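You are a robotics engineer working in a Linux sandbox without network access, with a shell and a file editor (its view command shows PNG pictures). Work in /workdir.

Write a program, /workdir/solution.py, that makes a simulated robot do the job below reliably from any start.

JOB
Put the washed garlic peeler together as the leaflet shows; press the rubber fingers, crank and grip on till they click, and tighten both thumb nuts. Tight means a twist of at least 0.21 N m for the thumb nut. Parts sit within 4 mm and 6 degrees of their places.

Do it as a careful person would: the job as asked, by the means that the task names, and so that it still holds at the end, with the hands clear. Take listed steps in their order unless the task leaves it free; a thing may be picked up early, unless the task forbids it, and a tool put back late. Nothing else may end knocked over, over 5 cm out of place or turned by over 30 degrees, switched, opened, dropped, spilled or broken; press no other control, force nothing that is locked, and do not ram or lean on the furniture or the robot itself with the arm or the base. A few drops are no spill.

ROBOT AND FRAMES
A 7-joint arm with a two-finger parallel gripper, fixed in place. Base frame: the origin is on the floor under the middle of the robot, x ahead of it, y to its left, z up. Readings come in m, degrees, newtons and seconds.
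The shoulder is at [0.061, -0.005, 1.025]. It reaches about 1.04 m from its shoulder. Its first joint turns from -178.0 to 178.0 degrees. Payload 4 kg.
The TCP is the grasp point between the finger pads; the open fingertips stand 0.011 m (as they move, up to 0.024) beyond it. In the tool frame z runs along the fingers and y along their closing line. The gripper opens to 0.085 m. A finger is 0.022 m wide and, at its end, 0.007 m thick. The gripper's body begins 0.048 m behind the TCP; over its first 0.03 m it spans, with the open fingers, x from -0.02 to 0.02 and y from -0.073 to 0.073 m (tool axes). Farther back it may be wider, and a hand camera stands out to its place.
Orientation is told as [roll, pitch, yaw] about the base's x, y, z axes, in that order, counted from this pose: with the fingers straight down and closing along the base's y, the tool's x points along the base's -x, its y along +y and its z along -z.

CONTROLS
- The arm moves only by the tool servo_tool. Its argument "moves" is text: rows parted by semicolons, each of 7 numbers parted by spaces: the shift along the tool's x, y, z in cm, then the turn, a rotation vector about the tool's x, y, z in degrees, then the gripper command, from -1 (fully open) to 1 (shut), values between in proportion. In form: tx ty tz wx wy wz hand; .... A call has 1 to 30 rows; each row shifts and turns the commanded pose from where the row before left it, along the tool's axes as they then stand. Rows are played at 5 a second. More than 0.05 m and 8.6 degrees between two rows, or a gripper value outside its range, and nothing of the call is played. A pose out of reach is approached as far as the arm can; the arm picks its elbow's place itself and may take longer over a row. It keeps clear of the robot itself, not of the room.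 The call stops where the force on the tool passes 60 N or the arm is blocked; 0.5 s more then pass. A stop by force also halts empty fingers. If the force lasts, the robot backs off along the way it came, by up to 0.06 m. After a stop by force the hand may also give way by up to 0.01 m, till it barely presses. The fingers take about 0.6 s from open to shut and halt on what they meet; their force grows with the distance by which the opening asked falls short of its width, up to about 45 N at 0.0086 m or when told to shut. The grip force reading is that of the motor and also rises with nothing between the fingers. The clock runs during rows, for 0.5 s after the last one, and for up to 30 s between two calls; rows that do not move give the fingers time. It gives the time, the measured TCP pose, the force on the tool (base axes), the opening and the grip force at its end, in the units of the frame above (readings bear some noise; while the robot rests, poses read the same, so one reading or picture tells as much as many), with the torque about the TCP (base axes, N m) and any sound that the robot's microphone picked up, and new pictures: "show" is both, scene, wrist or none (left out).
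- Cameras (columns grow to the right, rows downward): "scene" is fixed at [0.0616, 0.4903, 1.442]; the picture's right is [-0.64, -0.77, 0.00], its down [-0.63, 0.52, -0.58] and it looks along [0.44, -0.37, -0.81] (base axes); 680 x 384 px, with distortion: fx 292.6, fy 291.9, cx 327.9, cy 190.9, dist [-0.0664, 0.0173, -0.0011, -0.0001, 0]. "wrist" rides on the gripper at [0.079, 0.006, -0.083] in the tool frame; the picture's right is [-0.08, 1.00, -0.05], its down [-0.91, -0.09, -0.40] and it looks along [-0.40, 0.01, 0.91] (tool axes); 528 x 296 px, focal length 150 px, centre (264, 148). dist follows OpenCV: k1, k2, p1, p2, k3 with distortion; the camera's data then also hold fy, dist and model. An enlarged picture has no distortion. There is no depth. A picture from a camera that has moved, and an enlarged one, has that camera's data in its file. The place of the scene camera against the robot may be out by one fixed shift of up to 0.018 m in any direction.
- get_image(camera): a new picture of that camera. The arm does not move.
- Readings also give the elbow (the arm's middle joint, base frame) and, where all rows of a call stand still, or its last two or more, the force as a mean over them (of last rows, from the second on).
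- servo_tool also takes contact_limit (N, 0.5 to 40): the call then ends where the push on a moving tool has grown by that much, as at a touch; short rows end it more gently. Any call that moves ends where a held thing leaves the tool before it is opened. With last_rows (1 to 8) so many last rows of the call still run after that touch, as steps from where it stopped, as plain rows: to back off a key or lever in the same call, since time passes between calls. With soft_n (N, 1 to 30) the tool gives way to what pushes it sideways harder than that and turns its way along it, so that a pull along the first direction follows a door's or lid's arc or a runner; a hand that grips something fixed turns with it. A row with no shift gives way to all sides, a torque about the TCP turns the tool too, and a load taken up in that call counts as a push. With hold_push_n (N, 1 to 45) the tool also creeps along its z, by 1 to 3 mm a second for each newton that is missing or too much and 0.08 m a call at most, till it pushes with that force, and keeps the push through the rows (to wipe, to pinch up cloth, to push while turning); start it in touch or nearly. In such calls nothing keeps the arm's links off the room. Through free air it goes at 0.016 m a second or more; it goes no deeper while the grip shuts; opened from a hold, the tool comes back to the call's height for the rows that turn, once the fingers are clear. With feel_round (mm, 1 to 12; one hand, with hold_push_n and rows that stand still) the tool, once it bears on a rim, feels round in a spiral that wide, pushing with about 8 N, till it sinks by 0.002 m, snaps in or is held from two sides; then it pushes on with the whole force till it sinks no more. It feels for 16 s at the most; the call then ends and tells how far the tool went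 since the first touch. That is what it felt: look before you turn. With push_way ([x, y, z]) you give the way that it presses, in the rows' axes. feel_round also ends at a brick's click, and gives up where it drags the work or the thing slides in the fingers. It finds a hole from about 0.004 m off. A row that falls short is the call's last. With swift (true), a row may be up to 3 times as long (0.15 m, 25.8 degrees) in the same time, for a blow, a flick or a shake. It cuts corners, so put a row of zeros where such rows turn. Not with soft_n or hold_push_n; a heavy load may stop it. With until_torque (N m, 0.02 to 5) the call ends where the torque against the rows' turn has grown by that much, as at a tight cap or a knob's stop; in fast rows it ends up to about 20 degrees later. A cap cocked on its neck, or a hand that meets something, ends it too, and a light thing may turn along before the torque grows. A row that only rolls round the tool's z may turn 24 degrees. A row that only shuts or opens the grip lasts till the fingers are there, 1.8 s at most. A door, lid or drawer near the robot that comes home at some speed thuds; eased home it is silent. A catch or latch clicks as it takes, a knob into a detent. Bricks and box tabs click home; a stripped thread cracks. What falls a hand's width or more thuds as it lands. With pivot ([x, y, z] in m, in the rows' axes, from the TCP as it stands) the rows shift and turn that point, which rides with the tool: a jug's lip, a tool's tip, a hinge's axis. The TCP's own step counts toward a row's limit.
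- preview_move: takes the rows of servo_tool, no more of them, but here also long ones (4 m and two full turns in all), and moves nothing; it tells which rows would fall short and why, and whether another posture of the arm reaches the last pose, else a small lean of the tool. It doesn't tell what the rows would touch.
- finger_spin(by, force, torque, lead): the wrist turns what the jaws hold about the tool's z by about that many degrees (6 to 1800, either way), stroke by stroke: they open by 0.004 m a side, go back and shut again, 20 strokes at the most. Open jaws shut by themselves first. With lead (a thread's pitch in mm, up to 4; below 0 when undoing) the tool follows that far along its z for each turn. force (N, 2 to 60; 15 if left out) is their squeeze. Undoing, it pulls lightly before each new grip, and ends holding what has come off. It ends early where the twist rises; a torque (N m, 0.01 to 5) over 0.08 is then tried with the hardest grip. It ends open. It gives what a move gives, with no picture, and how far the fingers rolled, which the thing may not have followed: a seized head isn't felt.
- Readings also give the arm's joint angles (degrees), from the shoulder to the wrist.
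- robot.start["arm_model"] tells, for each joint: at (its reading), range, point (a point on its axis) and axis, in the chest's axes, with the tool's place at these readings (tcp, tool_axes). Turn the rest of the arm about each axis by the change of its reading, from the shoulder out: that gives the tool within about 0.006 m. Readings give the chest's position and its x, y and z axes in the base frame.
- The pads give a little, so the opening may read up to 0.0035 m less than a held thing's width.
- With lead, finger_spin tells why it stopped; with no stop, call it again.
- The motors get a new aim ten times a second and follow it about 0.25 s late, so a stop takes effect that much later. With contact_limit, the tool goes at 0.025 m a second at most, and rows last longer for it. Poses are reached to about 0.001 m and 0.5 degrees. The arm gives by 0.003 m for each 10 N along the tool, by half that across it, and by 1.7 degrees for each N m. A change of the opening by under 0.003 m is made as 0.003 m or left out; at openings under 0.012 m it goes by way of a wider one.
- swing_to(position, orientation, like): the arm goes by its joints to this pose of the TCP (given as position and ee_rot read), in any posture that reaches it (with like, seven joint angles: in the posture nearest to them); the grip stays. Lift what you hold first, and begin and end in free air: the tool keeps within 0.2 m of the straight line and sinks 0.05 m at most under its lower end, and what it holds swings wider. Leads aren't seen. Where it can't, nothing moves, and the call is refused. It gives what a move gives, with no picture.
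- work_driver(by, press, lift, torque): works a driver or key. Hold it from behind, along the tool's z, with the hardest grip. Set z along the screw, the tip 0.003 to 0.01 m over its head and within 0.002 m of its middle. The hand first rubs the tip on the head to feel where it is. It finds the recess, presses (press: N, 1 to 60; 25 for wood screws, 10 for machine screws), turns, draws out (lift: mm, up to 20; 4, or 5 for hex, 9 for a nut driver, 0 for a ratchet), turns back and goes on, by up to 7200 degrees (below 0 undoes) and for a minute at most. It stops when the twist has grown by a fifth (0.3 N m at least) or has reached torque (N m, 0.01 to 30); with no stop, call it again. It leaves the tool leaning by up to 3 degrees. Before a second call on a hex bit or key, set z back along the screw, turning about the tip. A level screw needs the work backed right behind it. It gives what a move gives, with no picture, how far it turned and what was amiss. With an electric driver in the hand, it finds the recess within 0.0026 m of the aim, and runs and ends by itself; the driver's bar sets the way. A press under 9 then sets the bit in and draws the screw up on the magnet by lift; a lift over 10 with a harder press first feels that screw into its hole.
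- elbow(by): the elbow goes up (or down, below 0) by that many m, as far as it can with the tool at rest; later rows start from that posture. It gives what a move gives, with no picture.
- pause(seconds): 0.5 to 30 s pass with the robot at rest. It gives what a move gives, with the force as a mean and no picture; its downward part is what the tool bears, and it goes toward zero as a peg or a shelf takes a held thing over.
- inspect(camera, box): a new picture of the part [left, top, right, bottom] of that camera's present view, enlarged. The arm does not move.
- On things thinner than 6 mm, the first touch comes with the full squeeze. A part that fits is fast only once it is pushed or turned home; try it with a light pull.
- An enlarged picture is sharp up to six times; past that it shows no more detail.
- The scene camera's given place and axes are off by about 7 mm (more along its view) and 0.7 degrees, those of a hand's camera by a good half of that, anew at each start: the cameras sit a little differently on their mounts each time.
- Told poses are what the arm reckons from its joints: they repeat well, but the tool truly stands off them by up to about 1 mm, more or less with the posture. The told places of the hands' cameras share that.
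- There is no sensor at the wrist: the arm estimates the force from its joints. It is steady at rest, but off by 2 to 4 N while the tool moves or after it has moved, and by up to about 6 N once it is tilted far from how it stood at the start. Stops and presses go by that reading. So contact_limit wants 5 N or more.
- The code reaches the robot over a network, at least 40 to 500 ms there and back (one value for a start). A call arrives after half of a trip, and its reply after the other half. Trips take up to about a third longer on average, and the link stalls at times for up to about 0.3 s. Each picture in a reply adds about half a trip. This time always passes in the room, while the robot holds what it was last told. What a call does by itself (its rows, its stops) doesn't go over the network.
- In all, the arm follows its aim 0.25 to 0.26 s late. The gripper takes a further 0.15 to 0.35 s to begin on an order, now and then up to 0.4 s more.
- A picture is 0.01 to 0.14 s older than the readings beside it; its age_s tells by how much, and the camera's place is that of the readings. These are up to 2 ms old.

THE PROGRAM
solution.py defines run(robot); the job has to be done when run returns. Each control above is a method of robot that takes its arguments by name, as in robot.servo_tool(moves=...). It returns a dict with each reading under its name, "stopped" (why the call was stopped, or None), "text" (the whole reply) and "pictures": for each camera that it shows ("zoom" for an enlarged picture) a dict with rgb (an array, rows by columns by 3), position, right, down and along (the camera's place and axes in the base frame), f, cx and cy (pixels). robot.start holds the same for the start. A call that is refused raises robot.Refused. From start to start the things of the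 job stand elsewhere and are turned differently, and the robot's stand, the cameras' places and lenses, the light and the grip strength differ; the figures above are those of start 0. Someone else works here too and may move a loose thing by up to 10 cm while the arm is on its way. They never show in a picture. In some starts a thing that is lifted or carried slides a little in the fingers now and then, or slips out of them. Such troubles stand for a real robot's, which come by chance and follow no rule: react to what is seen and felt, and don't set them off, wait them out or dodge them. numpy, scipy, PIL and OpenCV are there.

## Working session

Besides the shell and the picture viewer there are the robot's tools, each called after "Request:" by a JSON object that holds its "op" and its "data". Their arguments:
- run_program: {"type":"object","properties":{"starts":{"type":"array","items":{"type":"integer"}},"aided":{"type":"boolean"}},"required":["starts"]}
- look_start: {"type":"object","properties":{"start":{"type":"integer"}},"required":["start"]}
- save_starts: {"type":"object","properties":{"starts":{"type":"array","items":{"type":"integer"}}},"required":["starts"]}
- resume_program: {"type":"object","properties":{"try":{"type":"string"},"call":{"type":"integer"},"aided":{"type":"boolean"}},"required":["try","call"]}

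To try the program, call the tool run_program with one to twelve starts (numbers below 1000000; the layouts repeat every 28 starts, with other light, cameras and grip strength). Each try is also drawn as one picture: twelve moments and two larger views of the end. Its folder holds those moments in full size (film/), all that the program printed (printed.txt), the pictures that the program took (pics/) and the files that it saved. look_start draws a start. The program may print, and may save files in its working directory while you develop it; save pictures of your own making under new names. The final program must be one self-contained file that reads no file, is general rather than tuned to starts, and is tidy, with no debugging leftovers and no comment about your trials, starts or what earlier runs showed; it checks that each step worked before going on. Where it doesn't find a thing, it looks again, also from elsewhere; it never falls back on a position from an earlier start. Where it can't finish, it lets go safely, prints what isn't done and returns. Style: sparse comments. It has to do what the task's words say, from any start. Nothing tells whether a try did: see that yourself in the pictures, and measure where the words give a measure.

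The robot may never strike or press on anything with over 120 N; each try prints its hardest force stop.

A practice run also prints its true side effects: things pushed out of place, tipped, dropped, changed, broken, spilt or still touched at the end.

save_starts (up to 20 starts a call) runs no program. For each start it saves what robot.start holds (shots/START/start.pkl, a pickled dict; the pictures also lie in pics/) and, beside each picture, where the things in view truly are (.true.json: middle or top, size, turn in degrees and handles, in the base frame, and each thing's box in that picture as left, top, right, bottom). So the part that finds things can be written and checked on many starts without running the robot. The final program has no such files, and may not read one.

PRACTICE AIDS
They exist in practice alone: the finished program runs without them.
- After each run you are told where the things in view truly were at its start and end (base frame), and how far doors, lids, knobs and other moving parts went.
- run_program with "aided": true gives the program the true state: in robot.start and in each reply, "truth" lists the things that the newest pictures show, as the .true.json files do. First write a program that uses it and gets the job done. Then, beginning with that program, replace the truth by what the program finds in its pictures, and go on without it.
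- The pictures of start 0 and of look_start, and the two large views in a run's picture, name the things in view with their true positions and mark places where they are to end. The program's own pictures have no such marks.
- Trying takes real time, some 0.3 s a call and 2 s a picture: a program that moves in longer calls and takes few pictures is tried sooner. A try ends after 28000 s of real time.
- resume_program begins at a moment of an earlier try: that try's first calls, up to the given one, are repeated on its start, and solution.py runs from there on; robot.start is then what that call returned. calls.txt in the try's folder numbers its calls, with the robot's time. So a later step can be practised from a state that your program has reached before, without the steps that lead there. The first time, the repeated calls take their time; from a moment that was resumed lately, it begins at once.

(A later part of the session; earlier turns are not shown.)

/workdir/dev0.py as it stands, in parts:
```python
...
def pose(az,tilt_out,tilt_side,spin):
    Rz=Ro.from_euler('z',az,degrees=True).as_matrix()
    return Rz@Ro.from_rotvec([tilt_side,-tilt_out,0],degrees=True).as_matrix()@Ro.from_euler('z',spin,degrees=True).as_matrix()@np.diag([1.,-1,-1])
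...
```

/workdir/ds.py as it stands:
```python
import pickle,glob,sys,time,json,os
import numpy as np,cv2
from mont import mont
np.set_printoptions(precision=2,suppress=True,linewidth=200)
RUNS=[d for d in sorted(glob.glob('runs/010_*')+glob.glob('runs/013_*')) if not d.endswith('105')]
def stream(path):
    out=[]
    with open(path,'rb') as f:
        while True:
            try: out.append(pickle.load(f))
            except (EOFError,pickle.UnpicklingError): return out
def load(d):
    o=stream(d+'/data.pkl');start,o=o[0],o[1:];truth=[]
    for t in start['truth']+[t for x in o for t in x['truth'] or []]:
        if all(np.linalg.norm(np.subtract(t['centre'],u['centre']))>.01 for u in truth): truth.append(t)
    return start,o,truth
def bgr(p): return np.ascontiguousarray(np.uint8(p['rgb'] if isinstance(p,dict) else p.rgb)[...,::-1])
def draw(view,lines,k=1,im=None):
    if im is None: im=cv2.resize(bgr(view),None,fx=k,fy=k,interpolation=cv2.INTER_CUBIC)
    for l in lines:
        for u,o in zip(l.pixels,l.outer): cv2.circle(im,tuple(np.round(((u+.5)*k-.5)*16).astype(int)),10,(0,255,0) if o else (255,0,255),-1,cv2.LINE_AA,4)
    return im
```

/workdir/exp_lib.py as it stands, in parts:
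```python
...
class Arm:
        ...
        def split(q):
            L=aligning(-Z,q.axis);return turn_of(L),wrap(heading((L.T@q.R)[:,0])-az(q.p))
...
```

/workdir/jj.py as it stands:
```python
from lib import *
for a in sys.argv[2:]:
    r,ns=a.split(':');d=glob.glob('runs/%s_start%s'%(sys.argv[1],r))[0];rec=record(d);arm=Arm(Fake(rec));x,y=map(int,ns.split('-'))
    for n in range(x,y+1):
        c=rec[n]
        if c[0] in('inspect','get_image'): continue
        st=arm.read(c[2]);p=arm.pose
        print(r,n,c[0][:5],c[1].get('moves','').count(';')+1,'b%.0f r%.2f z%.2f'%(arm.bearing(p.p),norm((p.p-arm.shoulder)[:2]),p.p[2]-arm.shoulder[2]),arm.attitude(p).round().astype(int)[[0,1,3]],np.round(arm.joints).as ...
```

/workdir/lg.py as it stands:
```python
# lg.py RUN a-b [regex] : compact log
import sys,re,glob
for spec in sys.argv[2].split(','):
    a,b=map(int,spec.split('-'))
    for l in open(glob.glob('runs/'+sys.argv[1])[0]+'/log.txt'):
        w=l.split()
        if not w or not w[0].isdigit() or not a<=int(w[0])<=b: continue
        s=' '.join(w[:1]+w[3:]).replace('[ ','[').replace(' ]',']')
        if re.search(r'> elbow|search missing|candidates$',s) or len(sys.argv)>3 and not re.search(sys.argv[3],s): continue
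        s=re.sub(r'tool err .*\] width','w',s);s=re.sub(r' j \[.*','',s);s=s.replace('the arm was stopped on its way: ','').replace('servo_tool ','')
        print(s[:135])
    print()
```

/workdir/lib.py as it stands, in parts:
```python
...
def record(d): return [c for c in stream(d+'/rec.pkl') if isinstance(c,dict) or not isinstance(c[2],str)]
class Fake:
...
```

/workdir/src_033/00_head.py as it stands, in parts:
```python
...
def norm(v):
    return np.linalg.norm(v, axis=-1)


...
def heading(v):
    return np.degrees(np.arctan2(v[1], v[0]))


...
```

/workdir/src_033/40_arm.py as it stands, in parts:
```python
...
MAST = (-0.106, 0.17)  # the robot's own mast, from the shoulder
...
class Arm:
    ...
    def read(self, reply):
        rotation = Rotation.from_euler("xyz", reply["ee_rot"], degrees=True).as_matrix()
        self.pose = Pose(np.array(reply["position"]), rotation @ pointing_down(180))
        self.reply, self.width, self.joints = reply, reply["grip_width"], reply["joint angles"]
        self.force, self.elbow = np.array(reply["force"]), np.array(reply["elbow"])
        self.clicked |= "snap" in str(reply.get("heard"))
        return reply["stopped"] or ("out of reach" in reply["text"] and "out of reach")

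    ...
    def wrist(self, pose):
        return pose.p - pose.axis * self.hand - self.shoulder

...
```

View /workdir/runs/033_start234/film.png

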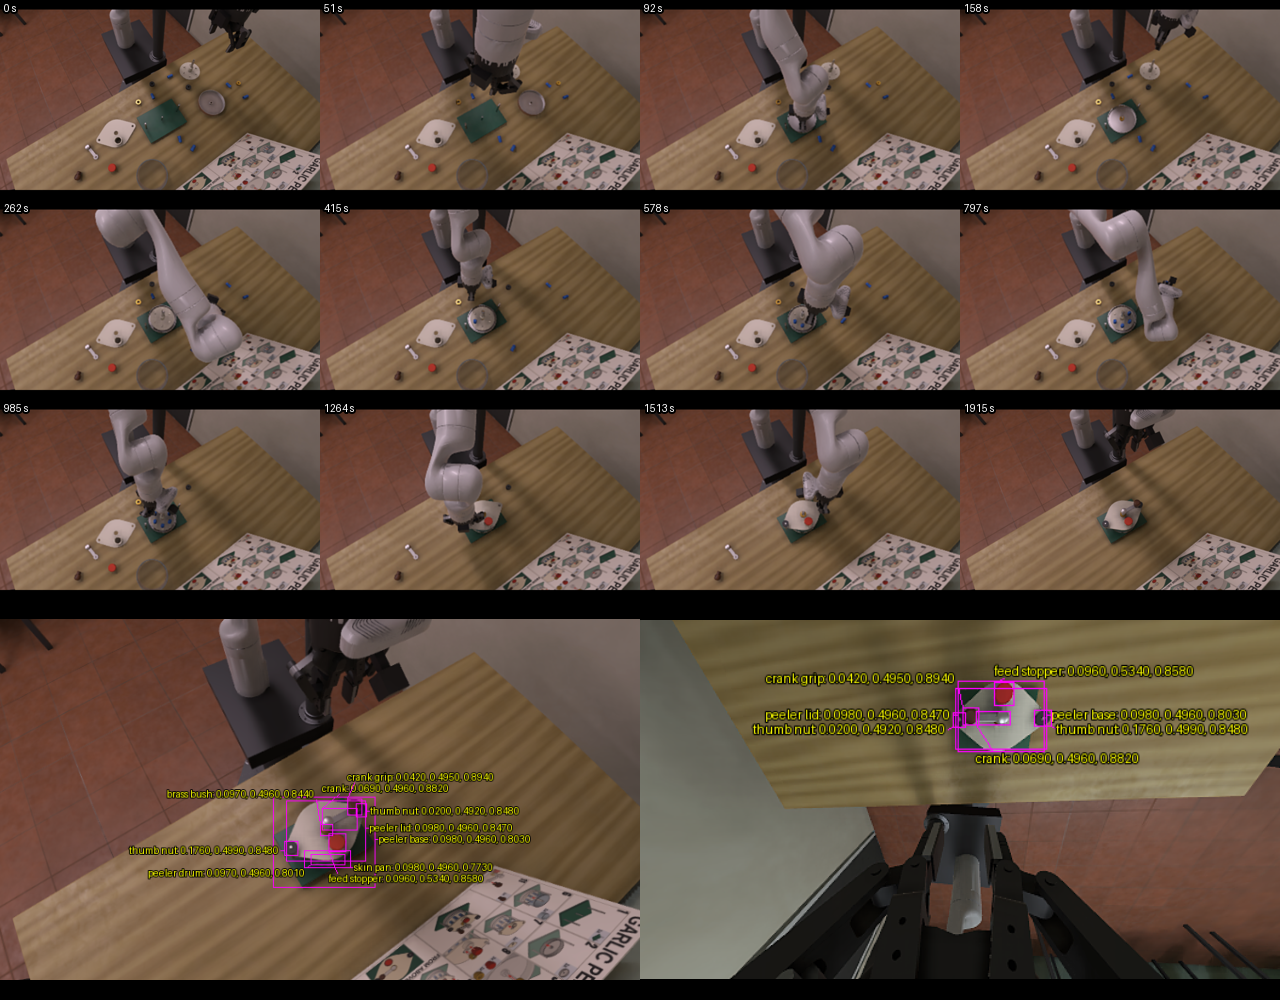

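```bash
cd /workdir && export OMP_NUM_THREADS=1 && python - <<'E'
from lib import *
for d in sorted(glob.glob('runs/0*_start*')):
    s=int(d.split('start')[1])
    if s%28==10 or s==227:
        try:
            rec=record(d)
        except Exception as e:
            print(d,'no rec'); continue
        p=rec[0]['pictures']['scene']
        print(d,len(rec),np.round(p['position'],3),np.round(p['along'],2), sum('blocked' in str(c[2].get('stopped')) for c in rec[1:] if isinstance(c[2],dict)))
E
ls runs/033_start234 runs/033_start234/film | head -40; grep -n -B3 -A2 "blocked" runs/032_start227/log.txt | cut -c1-220; grep -n "TROUBLE" runs/033_*/log.txt | cut -c1-150
```

```text
runs/013_start122 no rec
runs/016_start150 254 [0.4  0.5  1.45] [ 0.04 -0.16 -0.99] 0
runs/023_start150 no rec
runs/024_start150 205 [0.4  0.5  1.45] [ 0.04 -0.16 -0.99] 1
runs/025_start150 763 [0.4  0.5  1.45] [ 0.04 -0.16 -0.99] 0
runs/027_start178 936 [0.05 0.64 1.45] [ 0.03 -0.25 -0.97] 0
runs/030_start206 861 [0.4  0.64 1.45] [-0.18 -0.45 -0.88] 0
runs/032_start227 1989 [ 0.22 -0.63  1.45] [ 0.12  0.91 -0.39] 2
runs/033_start234 912 [0.21 0.64 1.45] [-0.18 -0.33 -0.93] 4
runs/033_start234:
calls.txt
film
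film.png
log.txt
pics
printed.txt
rec.pkl
samples.pkl
solution.py
states.pkl

runs/033_start234/film:
00_0s.png
01_51s.png
02_92s.png
03_158s.png
04_262s.png
05_415s.png
06_578s.png
07_797s.png
08_985s.png
09_1264s.png
10_1513s.png
11_1915s.png
287- 670 1006.3 p193 candidates stopper[912 201 745] tilt0 s0.41, stopper[370 269 745] tilt0 s0.41, stopper[369 270 745] tilt180 s0.40
288- 670 1006.3 p193 candidates stopper[536 391 837] tilt180 s0.30, stopper[520 363 837] tilt180 s0.24, stopper[534 393 837] tilt0 s0.23
289- 676 1022.0 p196 scrutinise False stopper[918 202 751] tilt95 s0.30  TRUE [-1481 -1282  -746] tilt 180
290: 681 1038.2 p198    > servo_tool {} z943.9 F [-0.8, -1.1, 1.0] w0.0 the forearm leant on something, up to 41 N | hardest press of base, trunk or arm so far: 40 N | stops so far: 1 | stopped in row 5: the arm was bloc
291: 682 1039.6 p198 TROUBLE the arm was stopped on its way: stopped in row 5: the arm was blocked (forearm on the robot's body); the commanded pose is now the measured one
292- 687 1049.2 p199    > elbow {'by': 0.4} z1094.2 F [0.7, 1.7, -0.4] w0.0 out of reach, approached as far as the arm can: row 1 | hardest press of base, trunk or arm so far: 40 N | stops so far: 1
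293- 688 1049.2 p200 candidates stopper[411 359 763] tilt90 s0.27, stopper[415 362 758] tilt0 s0.26, stopper[422 370 758] tilt180 s0.23
--
309- 755 1183.5 p232 candidates stopper[916 206 750] tilt90 s0.44, stopper[370 269 745] tilt180 s0.42, stopper[388 716 745] tilt180 s0.41
310- 755 1183.5 p232 candidates stopper[536 391 837] tilt180 s0.31, stopper[533 393 837] tilt0 s0.26, stopper[520 363 837] tilt180 s0.24
311- 761 1199.5 p235 scrutinise False stopper[382 722 750] tilt88 s0.20  TRUE [ -945 -1802  -745] tilt 180
312: 766 1213.7 p237    > servo_tool {} z943.9 F [0.4, -0.3, 0.7] w0.0 the forearm leant on something, up to 43 N | hardest press of base, trunk or arm so far: 40 N | stops so far: 2 | stopped in row 6: the arm was block
313: 767 1215.2 p237 TROUBLE the arm was stopped on its way: stopped in row 6: the arm was blocked (forearm on the robot's body); the commanded pose is now the measured one
314- 772 1224.7 p238    > elbow {'by': 0.4} z1094.6 F [1.1, -0.1, -2.0] w0.0 out of reach, approached as far as the arm can: row 1 | hardest press of base, trunk or arm so far: 40 N | stops so far: 2
315- 773 1224.7 p239 candidates stopper[422 369 758] tilt180 s0.30, stopper[404 360 758] tilt0 s0.26
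runs/033_start234/log.txt:40: 100  163.6 p035 TROUBLE the arm was stopped on its way: stopped in row 4: the arm was blocked (arm near the robot's body
runs/033_start234/log.txt:116: 272  460.0 p075 TROUBLE the arm was stopped on its way: stopped in row 14: the held thing left the tool; the commanded 
runs/033_start234/log.txt:132: 307  523.4 p086 TROUBLE the arm was stopped on its way: stopped in row 2: the arm was blocked (arm near the robot's bod
runs/033_start234/log.txt:188: 431  735.2 p111 TROUBLE the arm was stopped on its way: stopped in row 19: the held thing left the tool; the commanded 
runs/033_start234/log.txt:231: 524  901.4 p133 TROUBLE the arm was stopped on its way: stopped in row 9: the arm was blocked (arm near the robot's bod
runs/033_start234/log.txt:233: 527  906.4 p133 TROUBLE the arm was stopped on its way: stopped in row 6: the arm was blocked (arm near the robot's bod
runs/033_start235/log.txt:225: 549 1066.6 p139 TROUBLE the nut isn't where it was seen
runs/033_start238/log.txt:11:  44   80.5 p022 TROUBLE the arm was stopped on its way: stopped in row 4: the held thing left the tool; the commanded po
runs/033_start238/log.txt:286: 699 1563.2 p168 TROUBLE the arm was stopped on its way: stopped in row 1: the held thing left the tool; the commanded p
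runs/033_start238/log.txt:297: 720 1606.1 p178 TROUBLE the crank isn't where it was seen
runs/033_start242/log.txt:53: 143  206.0 p047 TROUBLE the jaws didn't get the finger
runs/033_start243/log.txt:26:  80  115.1 p034 TROUBLE the arm was stopped on its way: stopped in row 5: the held thing left the tool; the commanded po
runs/033_start243/log.txt:62: 160  234.6 p058 TROUBLE the finger isn't where it was seen
runs/033_start243/log.txt:268: 624 1191.0 p158 TROUBLE the arm was stopped on its way: stopped in row 10: the held thing left the tool; the commanded 
```

Request:
{"op": "run_program", "data": {"starts": [262,290,318,346,374,402]}}

```text
start 262: the program ran to its end; ended at 1759 s after 786 calls; force stops 0; side effects: none; picture: runs/034_start262/film.png
truly, at the start (base frame, m): peeler base middle [0.098, 0.496, 0.803], turned 3.0 degrees; skin pan middle [-0.146, 0.532, 0.76], turned 122.0 degrees; thrust collar middle [-0.331, 0.511, 0.755], turned -179.0 degrees; rotor middle [-0.154, 0.336, 0.799], turned -4.0 degrees; peeler drum middle [0.24, 0.675, 0.785], turned -171.0 degrees; peeler lid middle [0.303, 0.454, 0.761], turned 176.0 degrees; brass bush middle [0.154, 0.372, 0.758], turned 144.0 degrees; feed stopper middle [0.371, 0.579, 0.761], turned -174.0 degrees; rubber finger middle [0.071, 0.606, 0.757], turned 165.0 degrees; rubber finger middle [-0.316, 0.586, 0.757], turned -93.0 degrees; rubber finger middle [-0.279, 0.495, 0.757], turned 11.0 degrees; rubber finger middle [0.08, 0.374, 0.757], turned -5.0 degrees; rubber finger middle [0.04, 0.664, 0.757], turned -62.0 degrees; rubber finger middle [-0.047, 0.318, 0.757], turned -89.0 degrees; thumb nut middle [-0.094, 0.413, 0.756], turned -173.0 degrees;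 thumb nut middle [0.054, 0.316, 0.756], turned -65.0 degrees
truly, at the end (base frame, m): peeler base middle [0.098, 0.496, 0.803], turned 3.0 degrees; skin pan middle [0.099, 0.495, 0.773], turned -120.0 degrees; rotor middle [0.097, 0.496, 0.835], turned 1.0 degrees; peeler drum middle [0.098, 0.495, 0.801], turned -172.0 degrees; peeler lid middle [0.098, 0.496, 0.847], turned -177.0 degrees; brass bush middle [0.097, 0.496, 0.844], turned 143.0 degrees; feed stopper middle [0.096, 0.534, 0.858], turned -114.0 degrees; thumb nut middle [0.02, 0.492, 0.848], turned -123.0 degrees; thumb nut middle [0.176, 0.499, 0.848], turned 30.0 degrees; crank middle [0.069, 0.495, 0.882], turned -179.0 degrees; crank grip middle [0.041, 0.495, 0.894], turned -180.0 degrees
The peeler is together and both nuts are tight.

start 290: the program ran to its end; ended at 1589 s after 807 calls; force stops 0; side effects: none; picture: runs/034_start290/film.png
truly, at the start (base frame, m): peeler base middle [0.098, 0.496, 0.803], turned 3.0 degrees; skin pan middle [-0.146, 0.532, 0.76], turned 122.0 degrees; thrust collar middle [-0.331, 0.511, 0.755], turned -179.0 degrees; rotor middle [-0.154, 0.336, 0.799], turned -4.0 degrees; peeler drum middle [0.24, 0.675, 0.785], turned -171.0 degrees; peeler lid middle [0.303, 0.454, 0.761], turned 176.0 degrees; brass bush middle [0.154, 0.372, 0.758], turned 144.0 degrees; feed stopper middle [0.371, 0.579, 0.761], turned -174.0 degrees; rubber finger middle [0.071, 0.606, 0.757], turned 165.0 degrees; rubber finger middle [-0.316, 0.586, 0.757], turned -93.0 degrees; rubber finger middle [-0.279, 0.495, 0.757], turned 11.0 degrees; rubber finger middle [0.08, 0.374, 0.757], turned -5.0 degrees; rubber finger middle [0.04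, 0.664, 0.757], turned -62.0 degrees; rubber finger middle [-0.047, 0.318, 0.757], turned -89.0 degrees; thumb nut middle [-0.094, 0.413, 0.756], turned -173.0 degrees; thumb nut middle [0.054, 0.316, 0.756], turned -65.0 degrees
truly, at the end (base frame, m): peeler base middle [0.098, 0.496, 0.803], turned 3.0 degrees; skin pan middle [0.098, 0.496, 0.773], turned -109.0 degrees; peeler drum middle [0.097, 0.497, 0.801], turned -157.0 degrees; peeler lid middle [0.099, 0.497, 0.847], turned -177.0 degrees; brass bush middle [0.098, 0.496, 0.844], turned 173.0 degrees; feed stopper middle [0.097, 0.534, 0.858], turned -114.0 degrees; thumb nut middle [0.021, 0.492, 0.848], turned -102.0 degrees; thumb nut middle [0.176, 0.5, 0.848], turned 28.0 degrees; crank middle [0.07, 0.496, 0.883], turned 179.0 degrees; crank grip middle [0.043, 0.497, 0.895], turned 105.0 degrees
Trying again: the pan isn't where it was seen
The peeler is together and both nuts are tight.

start 318: the program ran to its end; ended at 1620 s after 782 calls; force stops 0; side effects: none; picture: runs/034_start318/film.png
truly, at the start (base frame, m): peeler base middle [0.098, 0.496, 0.803], turned 3.0 degrees; skin pan middle [-0.146, 0.532, 0.76], turned 122.0 degrees; thrust collar middle [-0.331, 0.511, 0.755], turned -179.0 degrees; rotor middle [-0.154, 0.336, 0.799], turned -4.0 degrees; peeler drum middle [0.24, 0.675, 0.785], turned -171.0 degrees; peeler lid middle [0.303, 0.454, 0.761], turned 176.0 degrees; brass bush middle [0.154, 0.372, 0.758], turned 144.0 degrees; feed stopper middle [0.371, 0.579, 0.761], turned -174.0 degrees; rubber finger middle [0.071, 0.606, 0.757], turned 165.0 degrees; rubber finger middle [-0.316, 0.586, 0.757], turned -93.0 degrees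; rubber finger middle [-0.279, 0.495, 0.757], turned 11.0 degrees; rubber finger middle [0.08, 0.374, 0.757], turned -5.0 degrees; rubber finger middle [0.04, 0.664, 0.757], turned -62.0 degrees; rubber finger middle [-0.047, 0.318, 0.757], turned -89.0 degrees; thumb nut middle [-0.094, 0.413, 0.756], turned -173.0 degrees; thumb nut middle [0.054, 0.316, 0.756], turned -65.0 degrees
truly, at the end (base frame, m): peeler base middle [0.098, 0.496, 0.803], turned 3.0 degrees; skin pan middle [0.099, 0.496, 0.773], turned -118.0 degrees; rotor middle [0.098, 0.496, 0.835], turned 5.0 degrees; peeler drum middle [0.098, 0.496, 0.801], turned -172.0 degrees; peeler lid middle [0.098, 0.496, 0.847], turned -177.0 degrees; brass bush middle [0.098, 0.496, 0.844], turned 158.0 degrees; feed stopper middle [0.097, 0.534, 0.858], turned -114.0 degrees; thumb nut middle [0.021, 0.492, 0.848], turned -105.0 degrees; thumb nut middle [0.176, 0.499, 0.848], turned 30.0 degrees; crank middle [0.069, 0.496, 0.883], turned -179.0 degrees; crank grip middle [0.042, 0.495, 0.895], turned 101.0 degrees
The peeler is together and both nuts are tight.

start 346: the program ran to its end; ended at 1661 s after 821 calls; force stops 0; side effects: none; picture: runs/034_start346/film.png
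truly, at the start (base frame, m): peeler base middle [0.098, 0.496, 0.803], turned 3.0 degrees; skin pan middle [-0.146, 0.532, 0.76], turned 122.0 degrees; thrust collar middle [-0.331, 0.511, 0.755], turned -179.0 degrees; rotor middle [-0.154, 0.336, 0.799], turned -4.0 degrees; peeler drum middle [0.24, 0.675, 0.785], turned -171.0 degrees; peeler lid middle [0.303, 0.454, 0.761], turned 176.0 degrees; brass bush middle [0.154, 0.372, 0.758], turned 144.0 degrees; feed stopper middle [0.371, 0.579, 0.761], turned -174.0 degrees; rubber finger middle [0.071, 0.606, 0.757], turned 165.0 degrees; rubber finger middle [-0.316, 0.586, 0.757], turned -93.0 degrees; rubber finger middle [-0.279, 0.495, 0.757], turned 11.0 degrees; rubber finger middle [0.08, 0.374, 0.757], turned -5.0 degrees; rubber finger middle [0.04, 0.664, 0.757], turned -62.0 degrees; rubber finger middle [-0.047, 0.318, 0.757], turned -89.0 degrees; thumb nut middle [-0.094, 0.413, 0.756], turned -173.0 degrees; thumb nut middle [0.054, 0.316, 0.756], turned -65.0 degrees
truly, at the end (base frame, m): peeler base middle [0.099, 0.496, 0.803], turned 3.0 degrees; skin pan middle [0.099, 0.496, 0.773], turned -115.0 degrees; rotor middle [0.098, 0.496, 0.835], turned 1.0 degrees; peeler drum middle [0.1, 0.496, 0.801], turned -176.0 degrees; peeler lid middle [0.099, 0.496, 0.847], turned -177.0 degrees; brass bush middle [0.098, 0.496, 0.844], turned 171.0 degrees; feed stopper middle [0.097, 0.534, 0.858], turned -114.0 degrees; thumb nut middle [0.021, 0.492, 0.848], turned -139.0 degrees; thumb nut middle [0.176, 0.499, 0.848], turned 33.0 degrees; crank middle [0.069, 0.496, 0.882], turned 180.0 degrees; crank grip middle [0.042, 0.496, 0.894], turned -170.0 degrees
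Trying again: the arm was stopped on its way: stopped in row 1: the held thing left the tool; the commanded pose is now the measured one
Trying again: the arm was stopped on its way: stopped in row 1: the held thing left the tool; the commanded pose is now the measured one
The peeler is together and both nuts are tight.

start 374: the program ran to its end; ended at 1630 s after 864 calls; force stops 0; side effects: none; picture: runs/034_start374/film.png
truly, at the start (base frame, m): peeler base middle [0.098, 0.496, 0.803], turned 3.0 degrees; skin pan middle [-0.146, 0.532, 0.76], turned 122.0 degrees; thrust collar middle [-0.331, 0.511, 0.755], turned -179.0 degrees; rotor middle [-0.154, 0.336, 0.799], turned -4.0 degrees; peeler drum middle [0.24, 0.675, 0.785], turned -171.0 degrees; peeler lid middle [0.303, 0.454, 0.761], turned 176.0 degrees; brass bush middle [0.154, 0.372, 0.758], turned 144.0 degrees; feed stopper middle [0.371, 0.579, 0.761], turned -174.0 degrees; rubber finger middle [0.071, 0.606, 0.757], turned 165.0 degrees; rubber finger middle [-0.316, 0.586, 0.757], turned -93.0 degrees; rubber finger middle [-0.279, 0.495, 0.757], turned 11.0 degrees; rubber finger middle [0.08, 0.374, 0.757], turned -5.0 degrees; rubber finger middle [0.04, 0.664, 0.757], turned -62.0 degrees; rubber finger middle [-0.047, 0.318, 0.757], turned -89.0 degrees; thumb nut middle [-0.094, 0.413, 0.756], turned -173.0 degrees; thumb nut middle [0.054, 0.316, 0.756], turned -65.0 degrees
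truly, at the end (base frame, m): peeler base middle [0.098, 0.496, 0.803], turned 3.0 degrees; skin pan middle [0.099, 0.496, 0.773], turned -118.0 degrees; rotor middle [0.098, 0.496, 0.835], turned 2.0 degrees; peeler drum middle [0.099, 0.497, 0.801], turned -50.0 degrees; peeler lid middle [0.099, 0.496, 0.847], turned -177.0 degrees; brass bush middle [0.098, 0.496, 0.844], turned 167.0 degrees; feed stopper middle [0.097, 0.534, 0.858], turned -114.0 degrees; thumb nut middle [0.02, 0.492, 0.848], turned -103.0 degrees; thumb nut middle [0.176, 0.499, 0.848], turned 2.0 degrees; crank middle [0.07, 0.496, 0.883], turned -179.0 degrees; crank grip middle [0.043, 0.495, 0.895], turned 85.0 degrees
Trying again: the finger isn't where it was seen
Trying again: the arm was stopped on its way: stopped in row 5: the held thing left the tool; the commanded pose is now the measured one
Trying again: the arm was stopped on its way: stopped in row 1: the held thing left the tool; the commanded pose is now the measured one
Trying again: the bush can't be lined up as it is held
The peeler is together and both nuts are tight.

start 402: the program ran to its end; ended at 1763 s after 784 calls; force stops 0; side effects: none; picture: runs/034_start402/film.png
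truly, at the start (base frame, m): peeler base middle [0.098, 0.496, 0.803], turned 3.0 degrees; skin pan middle [-0.146, 0.532, 0.76], turned 122.0 degrees; thrust collar middle [-0.331, 0.511, 0.755], turned -179.0 degrees; rotor middle [-0.154, 0.336, 0.799], turned -4.0 degrees; peeler drum middle [0.24, 0.675, 0.785], turned -171.0 degrees; peeler lid middle [0.303, 0.454, 0.761], turned 176.0 degrees; brass bush middle [0.154, 0.372, 0.758], turned 144.0 degrees; feed stopper middle [0.371, 0.579, 0.761], turned -174.0 degrees; rubber finger middle [0.071, 0.606, 0.757], turned 165.0 degrees; rubber finger middle [-0.316, 0.586, 0.757], turned -93.0 degrees; rubber finger middle [-0.279, 0.495, 0.757], turned 11.0 degrees; rubber finger middle [0.08, 0.374, 0.757], turned -5.0 degrees; rubber finger middle [0.04, 0.664, 0.757], turned -62.0 degrees; rubber finger middle [-0.047, 0.318, 0.757], turned -89.0 degrees; thumb nut middle [-0.094, 0.413, 0.756], turned -173.0 degrees; thumb nut middle [0.054, 0.316, 0.756], turned -65.0 degrees
truly, at the end (base frame, m): peeler base middle [0.098, 0.496, 0.803], turned 2.0 degrees; skin pan middle [0.098, 0.496, 0.773], turned -118.0 degrees; peeler drum middle [0.098, 0.496, 0.801], turned -140.0 degrees; peeler lid middle [0.098, 0.496, 0.847], turned -178.0 degrees; brass bush middle [0.097, 0.496, 0.844], turned 48.0 degrees; feed stopper middle [0.096, 0.534, 0.858], turned -144.0 degrees; thumb nut middle [0.02, 0.493, 0.848], turned -102.0 degrees; thumb nut middle [0.176, 0.499, 0.848], turned 21.0 degrees; crank middle [0.068, 0.496, 0.882], turned 180.0 degrees; crank grip middle [0.041, 0.496, 0.894], turned 158.0 degrees
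The peeler is together and both nuts are tight.
```

```bash
cd /workdir && export OMP_NUM_THREADS=1 && python - <<'E'
from lib import *
import collections,re
kinds=collections.Counter()
for d in sorted(glob.glob('runs/03[1345]_start*')):
    rec=record(d); hits=[]; fmax=0; snaps=0
    for n,c in enumerate(rec[1:],1):
        if not isinstance(c[2],dict): continue
        t=c[2]['text']
        if 'force' in c[2]: fmax=max(fmax,norm(c[2]['force']))
        snaps+=str(c[2].get('heard')).count('snap')
        for l in t.split('\n'):
            k=re.sub(r'[-\d.]+','#',l)[:70]
            kinds[k]+=1
        if 'leant' in t: hits.append(n)
    print(d[5:],hits,'Fmax %.0f'%fmax,'snaps',snaps,end=' | ')
print()
for k,v in kinds.most_common(): print(v,k)
E
grep -n -B8 -A12 "lined up" runs/034_start374/log.txt | cut -c1-200
```

```text
031_start211 [] Fmax 48 snaps 8 | 031_start212 [] Fmax 47 snaps 8 | 031_start213 [] Fmax 47 snaps 8 | 031_start214 [] Fmax 45 snaps 8 | 031_start215 [] Fmax 47 snaps 8 | 031_start216 [] Fmax 44 snaps 8 | 031_start217 [] Fmax 45 snaps 8 | 031_start218 [] Fmax 46 snaps 8 | 031_start219 [] Fmax 45 snaps 8 | 031_start220 [] Fmax 45 snaps 8 | 031_start221 [] Fmax 46 snaps 8 | 031_start222 [] Fmax 8 snaps 0 | 033_start233 [] Fmax 46 snaps 8 | 033_start234 [416, 536] Fmax 46 snaps 8 | 033_start235 [] Fmax 46 snaps 8 | 033_start236 [] Fmax 44 snaps 8 | 033_start237 [] Fmax 46 snaps 8 | 033_start238 [] Fmax 46 snaps 8 | 033_start239 [] Fmax 44 snaps 8 | 033_start240 [] Fmax 45 snaps 8 | 033_start241 [] Fmax 47 snaps 8 | 033_start242 [] Fmax 48 snaps 8 | 033_start243 [] Fmax 45 snaps 8 | 033_start244 [] Fmax 46 snaps 8 | 034_start262 [] Fmax 46 snaps 8 | 034_start290 [] Fmax 43 snaps 8 | 034_start318 [] Fmax 46 snaps 8 | 034_start346 [] Fmax 44 snaps 8 |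 034_start374 [] Fmax 47 snaps 8 | 034_start402 [] Fmax 45 snaps 8 | 
17004 time: #
17004 position: [#, #, #]
17004 ee_rot: [#, #, #]
17004 force: [#, #, #]
17004 wrist_torque: [#, #, #]
17004 grip_width: #
17004 grasp_force: #
17004 joint angles: [#, #, #, #, #, #, #]
17004 elbow: [#, #, #]
17004 chest position: [#, #, #]
17004 chest axes: [[#, #, #], [#, #, #], [#, #, #]]
16050 joints allow a turn about the tool's z of: [#, #]
5402 # times; it has an f, cx and cy of its own
2023 mean force: [#, #, #]
684 out of reach, approached as far as the arm can: row #
633 stops so far: #
275 stopped in row #: the force on the tool changed by as much as was aske
263 fingers rolled: #
263 strokes: #
232 heard: snap
126 stopped: the twist at the wrist rose to the torque asked for
35 stopped in row #: the held thing left the tool; the commanded pose is 
30 taken
24 the tool went since the first touch: [#, #, #]
22 stopped in row #: it sank and bears again, or is held from two sides; 
7 heard: thud
4 stopped in row #: the arm was blocked (arm near the robot's body); the
2 out of reach, approached as far as the arm can: row # (row #: the arm 
2 the forearm leant on something, up to # N
1 out of reach, approached as far as the arm can: row # (row #: joint #,
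246- 540  815.2 p140 scrutinise True bush[154 377 756] tilt1 s0.75 
247- 540  815.2 p140 search missing []
248- 542  822.6 p141 grasp cost 2.4 att [ 0.  0.  0. -1.] w24 r0.39
249- 545  825.9 p142 examine bush[154 376 756] tilt0 s0.79
250- 549  829.9 p143 check_hold bush change [-0.3 -0.  -0.5] [ 0.  -0.3  0. ] score 0.82 w 23.5
251- 550  831.0 p143 fetch bush tool err [0.2 0.4 0.6] [ 0.2 -0.1  0.2] width 23.5/24.3 j [ 67  33 -12 116  13  31 -13]
252- 552  833.0 p144 sight rotor moved [-0.3 -0.4] score 0.67
253- 555  835.5 p145 check_hold bush* change [ 0.3 -0.1 -3. ] [0.  1.4 0. ] score 0.92 w 23.3
254: 555  835.5 p145 TROUBLE the bush can't be lined up as it is held
255- 559  840.4 p146 check_hold bush* change [0. 0. 0.] [0. 0. 0.] score 1.07 w 23.3
256- 561  843.1 p146    > servo_tool {'contact_limit': 6} z779.2 F [1.1, 1.1, 1.6] w23.3 stopped in row 5: touch
257- 563  845.3 p146 set_down bush[-79 512 755] tilt0 s0.00 att [  1.   1.   0. -37.] j [ 98  46 -12  85  10  51 -44]
258- 563  845.3 p146 grasp cost 2.2 att [  0.   0.   0. -45.] w24 r0.53
259- 566  848.1 p147 examine bush[-80 510 755] tilt0 s0.90
260- 570  852.0 p148 check_hold bush change [-0.1 -0.  -0.7] [-0.  -0.1 -0. ] score 0.81 w 24.0
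261- 571  853.1 p148 fetch bush tool err [ 0.  -0.9 -0.4] [ 0.1  0.1 -0. ] width 24.0/24.3 j [100  46  -9  88   9  48 -52]
262- 573  855.6 p149 sight rotor moved [-0.3  0.2] score 0.67
263- 576  858.1 p150 check_hold bush* change [0. 0. 0.] [0. 0. 0.] score 1.28 w 24.0
264- 578  862.9 p150    > servo_tool {'contact_limit': 8} z869.5 F [0.6, 0.3, 2.0] w24.0 stopped in row 16: touch
265- 579  864.3 p150    > servo_tool {'contact_limit': 8} z869.4 F [0.3, 0.3, 1.6] w24.0 stopped in row 4: touch
266- 579  864.3 p150 lower err [ 0.  -0.   5.8] [ 0.   0.1 -0.2] F [0.3 0.3 1.6]
```

```bash
cd /workdir && export OMP_NUM_THREADS=1 && python jj.py 033 234:412-418 234:533-538; python - <<'E'
from lib import *
rec=record('runs/033_start234')
for n in (416,536):
    print(n, [l for l in rec[n][2]['text'].split('\n')[9:] if not l.startswith('chest')])
for d in sorted(glob.glob('runs/0[123]*_start*')):
    try: rec=record(d)
    except Exception: continue
    h=[(n,[l for l in c[2]['text'].split('\n') if 'leant' in l]) for n,c in enumerate(rec[1:],1) if isinstance(c[2],dict) and 'leant' in c[2]['text']]
    if h: print(d,h)
E
python lg.py runs/033_start234 405-420 | cut -c1-200;  python lg.py runs/033_start234 533-542 | cut -c1-200
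```

```text
234 412 servo 2 b107 r0.52 z-0.21 [-14  -6 -67] [ 106   42  -15   95   35   46 -102] 
234 413 servo 10 b88 r0.52 z-0.07 [  0 -18   0] [ 59  27 -41  99  28  45 -24] 
234 414 elbow 1 b88 r0.52 z-0.07 [  0 -18   0] [ 81  22  -9 100   6  41  -5] X
234 416 servo 6 b107 r0.44 z-0.07 [  0 -18   0] [ 82  14 -31 113  14  37 -13] 
234 418 servo 4 b118 r0.52 z-0.07 [  0 -18   0] [ 89  27 -41  99  28  45 -24] 
234 533 servo 2 b114 r0.53 z-0.20 [0 0 0] [106  44 -13  87  11  51  -9] 
234 534 servo 9 b102 r0.43 z0.08 [  0 -20   0] [ 70   3 -33  96   2  62  -1] 
234 536 servo 4 b118 r0.43 z0.08 [  0 -20   0] [ 48  18 -90  96  26  66 -24] 
234 537 elbow 1 b118 r0.43 z0.08 [  0 -20   0] [ 48  18 -90  96  26  66 -24] X
416 ["joints allow a turn about the tool's z of: [0.0, -240.0]", 'the forearm leant on something, up to 6 N', 'stops so far: 2']
536 ["joints allow a turn about the tool's z of: [0.0, -240.0]", 'the forearm leant on something, up to 5 N', 'stops so far: 4']
runs/032_start227 [(681, ['the forearm leant on something, up to 41 N']), (682, ['the forearm leant on something, up to 6 N']), (766, ['the forearm leant on something, up to 43 N'])]
runs/033_start234 [(416, ['the forearm leant on something, up to 6 N']), (536, ['the forearm leant on something, up to 5 N'])]Traceback (most recent call last):
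  File "/workdir/lg.py", line 5, in <module>
    for l in open(glob.glob('runs/'+sys.argv[1])[0]+'/log.txt'):
                  ~~~~~~~~~~~~~~~~~~~~~~~~~~~~~~^^^
IndexError: list index out of range
Traceback (most recent call last):
  File "/workdir/lg.py", line 5, in <module>
    for l in open(glob.glob('runs/'+sys.argv[1])[0]+'/log.txt'):
                  ~~~~~~~~~~~~~~~~~~~~~~~~~~~~~~^^^
IndexError: list index out of range
```

```bash
cd /workdir && export OMP_NUM_THREADS=1 && cat > t_mast.py <<'E'
from lib import *
rows=[]
for d in sorted(glob.glob('runs/0[23]*_start*')):
    s=int(d.split('start')[1])
    if not (s%28==10 or s==227): continue
    try: rec=record(d)
    except Exception: continue
    arm=Arm(Fake(rec))
    for n,c in enumerate(rec[1:],1):
        if not isinstance(c[2],dict) or c[0] in ('inspect','get_image'): continue
        arm.read(c[2]); w=arm.wrist(arm.pose); e=arm.elbow-arm.shoulder
        def seg(a,b):
            a,b=a[:2],b[:2]; t=np.clip((MAST-a)@(b-a)/((b-a)@(b-a)),0,1); return norm(a+t*(b-a)-MAST)
        rows.append((s,n,seg(e,w),seg(0*e,e),heading(w),norm(w[:2]),w[2],arm.pose.tilt,'leant' in c[2]['text'],'blocked' in c[2]['text'], c[0]=='elbow', *e))
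R=np.array(rows,float); np.save('/tmp/mast.npy',R)
np.set_printoptions(precision=3,suppress=True,linewidth=200)
o=R[np.argsort(R[:,2])]
seen=set()
for r in o[:400]:
    k=(round(r[4]/3),round(r[5]/.02),round(r[6]/.05),r[8],r[9])
    if k in seen: continue
    seen.add(k); print('%d %4d fore %.3f upper %.3f wrist b%.0f r%.2f z%.2f tilt %.0f %s%s%s'%(*r[:8],'LEANT'*int(r[8]),' BLOCK'*int(r[9]),' elbow'*int(r[10])))
    if len(seen)>45: break
E
python t_mast.py
```

```text
227  766 fore 0.051 upper 0.186 wrist b107 r0.25 z0.22 tilt 164 LEANT BLOCK
234  536 fore 0.058 upper 0.197 wrist b118 r0.32 z0.37 tilt 160 LEANT
206  799 fore 0.058 upper 0.200 wrist b110 r0.32 z0.39 tilt 172 
234  537 fore 0.058 upper 0.197 wrist b118 r0.32 z0.37 tilt 160  elbow
206  807 fore 0.061 upper 0.200 wrist b109 r0.32 z0.39 tilt 172 
206   98 fore 0.062 upper 0.196 wrist b118 r0.32 z0.38 tilt 160 
227  988 fore 0.064 upper 0.193 wrist b118 r0.33 z0.38 tilt 180 
206   54 fore 0.064 upper 0.173 wrist b109 r0.30 z0.23 tilt 162 
206  323 fore 0.066 upper 0.171 wrist b105 r0.29 z0.23 tilt 162 
206  826 fore 0.067 upper 0.200 wrist b98 r0.29 z0.37 tilt 160 
206   96 fore 0.068 upper 0.200 wrist b107 r0.32 z0.37 tilt 160 
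227 1227 fore 0.069 upper 0.170 wrist b118 r0.33 z0.23 tilt 180 
206  857 fore 0.069 upper 0.200 wrist b98 r0.29 z0.38 tilt 160 
346    8 fore 0.070 upper 0.184 wrist b118 r0.35 z0.39 tilt 180 
206  813 fore 0.071 upper 0.200 wrist b98 r0.29 z0.38 tilt 160 
206  845 fore 0.072 upper 0.200 wrist b97 r0.29 z0.38 tilt 160 
206  821 fore 0.072 upper 0.200 wrist b98 r0.29 z0.37 tilt 160 
290   51 fore 0.072 upper 0.179 wrist b118 r0.36 z0.37 tilt 160 
234  534 fore 0.073 upper 0.197 wrist b102 r0.32 z0.37 tilt 160 
262   91 fore 0.073 upper 0.160 wrist b118 r0.34 z0.23 tilt 162 
206  650 fore 0.074 upper 0.163 wrist b102 r0.31 z0.24 tilt 180 
234  276 fore 0.075 upper 0.175 wrist b112 r0.36 z0.37 tilt 160 
150    8 fore 0.075 upper 0.165 wrist b129 r0.35 z0.39 tilt 180 
234  309 fore 0.075 upper 0.159 wrist b109 r0.33 z0.24 tilt 180 
234  542 fore 0.076 upper 0.157 wrist b114 r0.34 z0.23 tilt 162 
227  735 fore 0.077 upper 0.165 wrist b108 r0.32 z0.23 tilt 180 
206  255 fore 0.078 upper 0.189 wrist b115 r0.35 z0.39 tilt 180 
374  434 fore 0.078 upper 0.149 wrist b110 r0.34 z0.23 tilt 162 
234  416 fore 0.078 upper 0.145 wrist b107 r0.34 z0.23 tilt 162 LEANT
178  129 fore 0.079 upper 0.189 wrist b101 r0.33 z0.38 tilt 160 
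206  774 fore 0.080 upper 0.189 wrist b115 r0.35 z0.39 tilt 180  elbow
290  428 fore 0.081 upper 0.147 wrist b105 r0.34 z0.23 tilt 162 
227  919 fore 0.081 upper 0.153 wrist b118 r0.36 z0.23 tilt 180  elbow
234  433 fore 0.082 upper 0.193 wrist b99 r0.32 z0.37 tilt 160 
234  739 fore 0.082 upper 0.143 wrist b111 r0.36 z0.23 tilt 165 
234  308 fore 0.082 upper 0.158 wrist b102 r0.34 z0.28 tilt 162 
262  116 fore 0.084 upper 0.131 wrist b123 r0.40 z0.24 tilt 180 
234   98 fore 0.084 upper 0.128 wrist b123 r0.40 z0.23 tilt 180  BLOCK
234  101 fore 0.085 upper 0.146 wrist b123 r0.40 z0.29 tilt 180 
234  495 fore 0.085 upper 0.139 wrist b102 r0.34 z0.23 tilt 162 
234  445 fore 0.086 upper 0.129 wrist b118 r0.39 z0.23 tilt 162  elbow
234  306 fore 0.086 upper 0.140 wrist b102 r0.34 z0.23 tilt 162  BLOCK
290   49 fore 0.086 upper 0.183 wrist b108 r0.36 z0.37 tilt 160 
374  322 fore 0.086 upper 0.143 wrist b121 r0.38 z0.24 tilt 180 
290   57 fore 0.086 upper 0.135 wrist b115 r0.38 z0.23 tilt 162 
206  761 fore 0.086 upper 0.121 wrist b118 r0.44 z0.37 tilt 160  elbow
```

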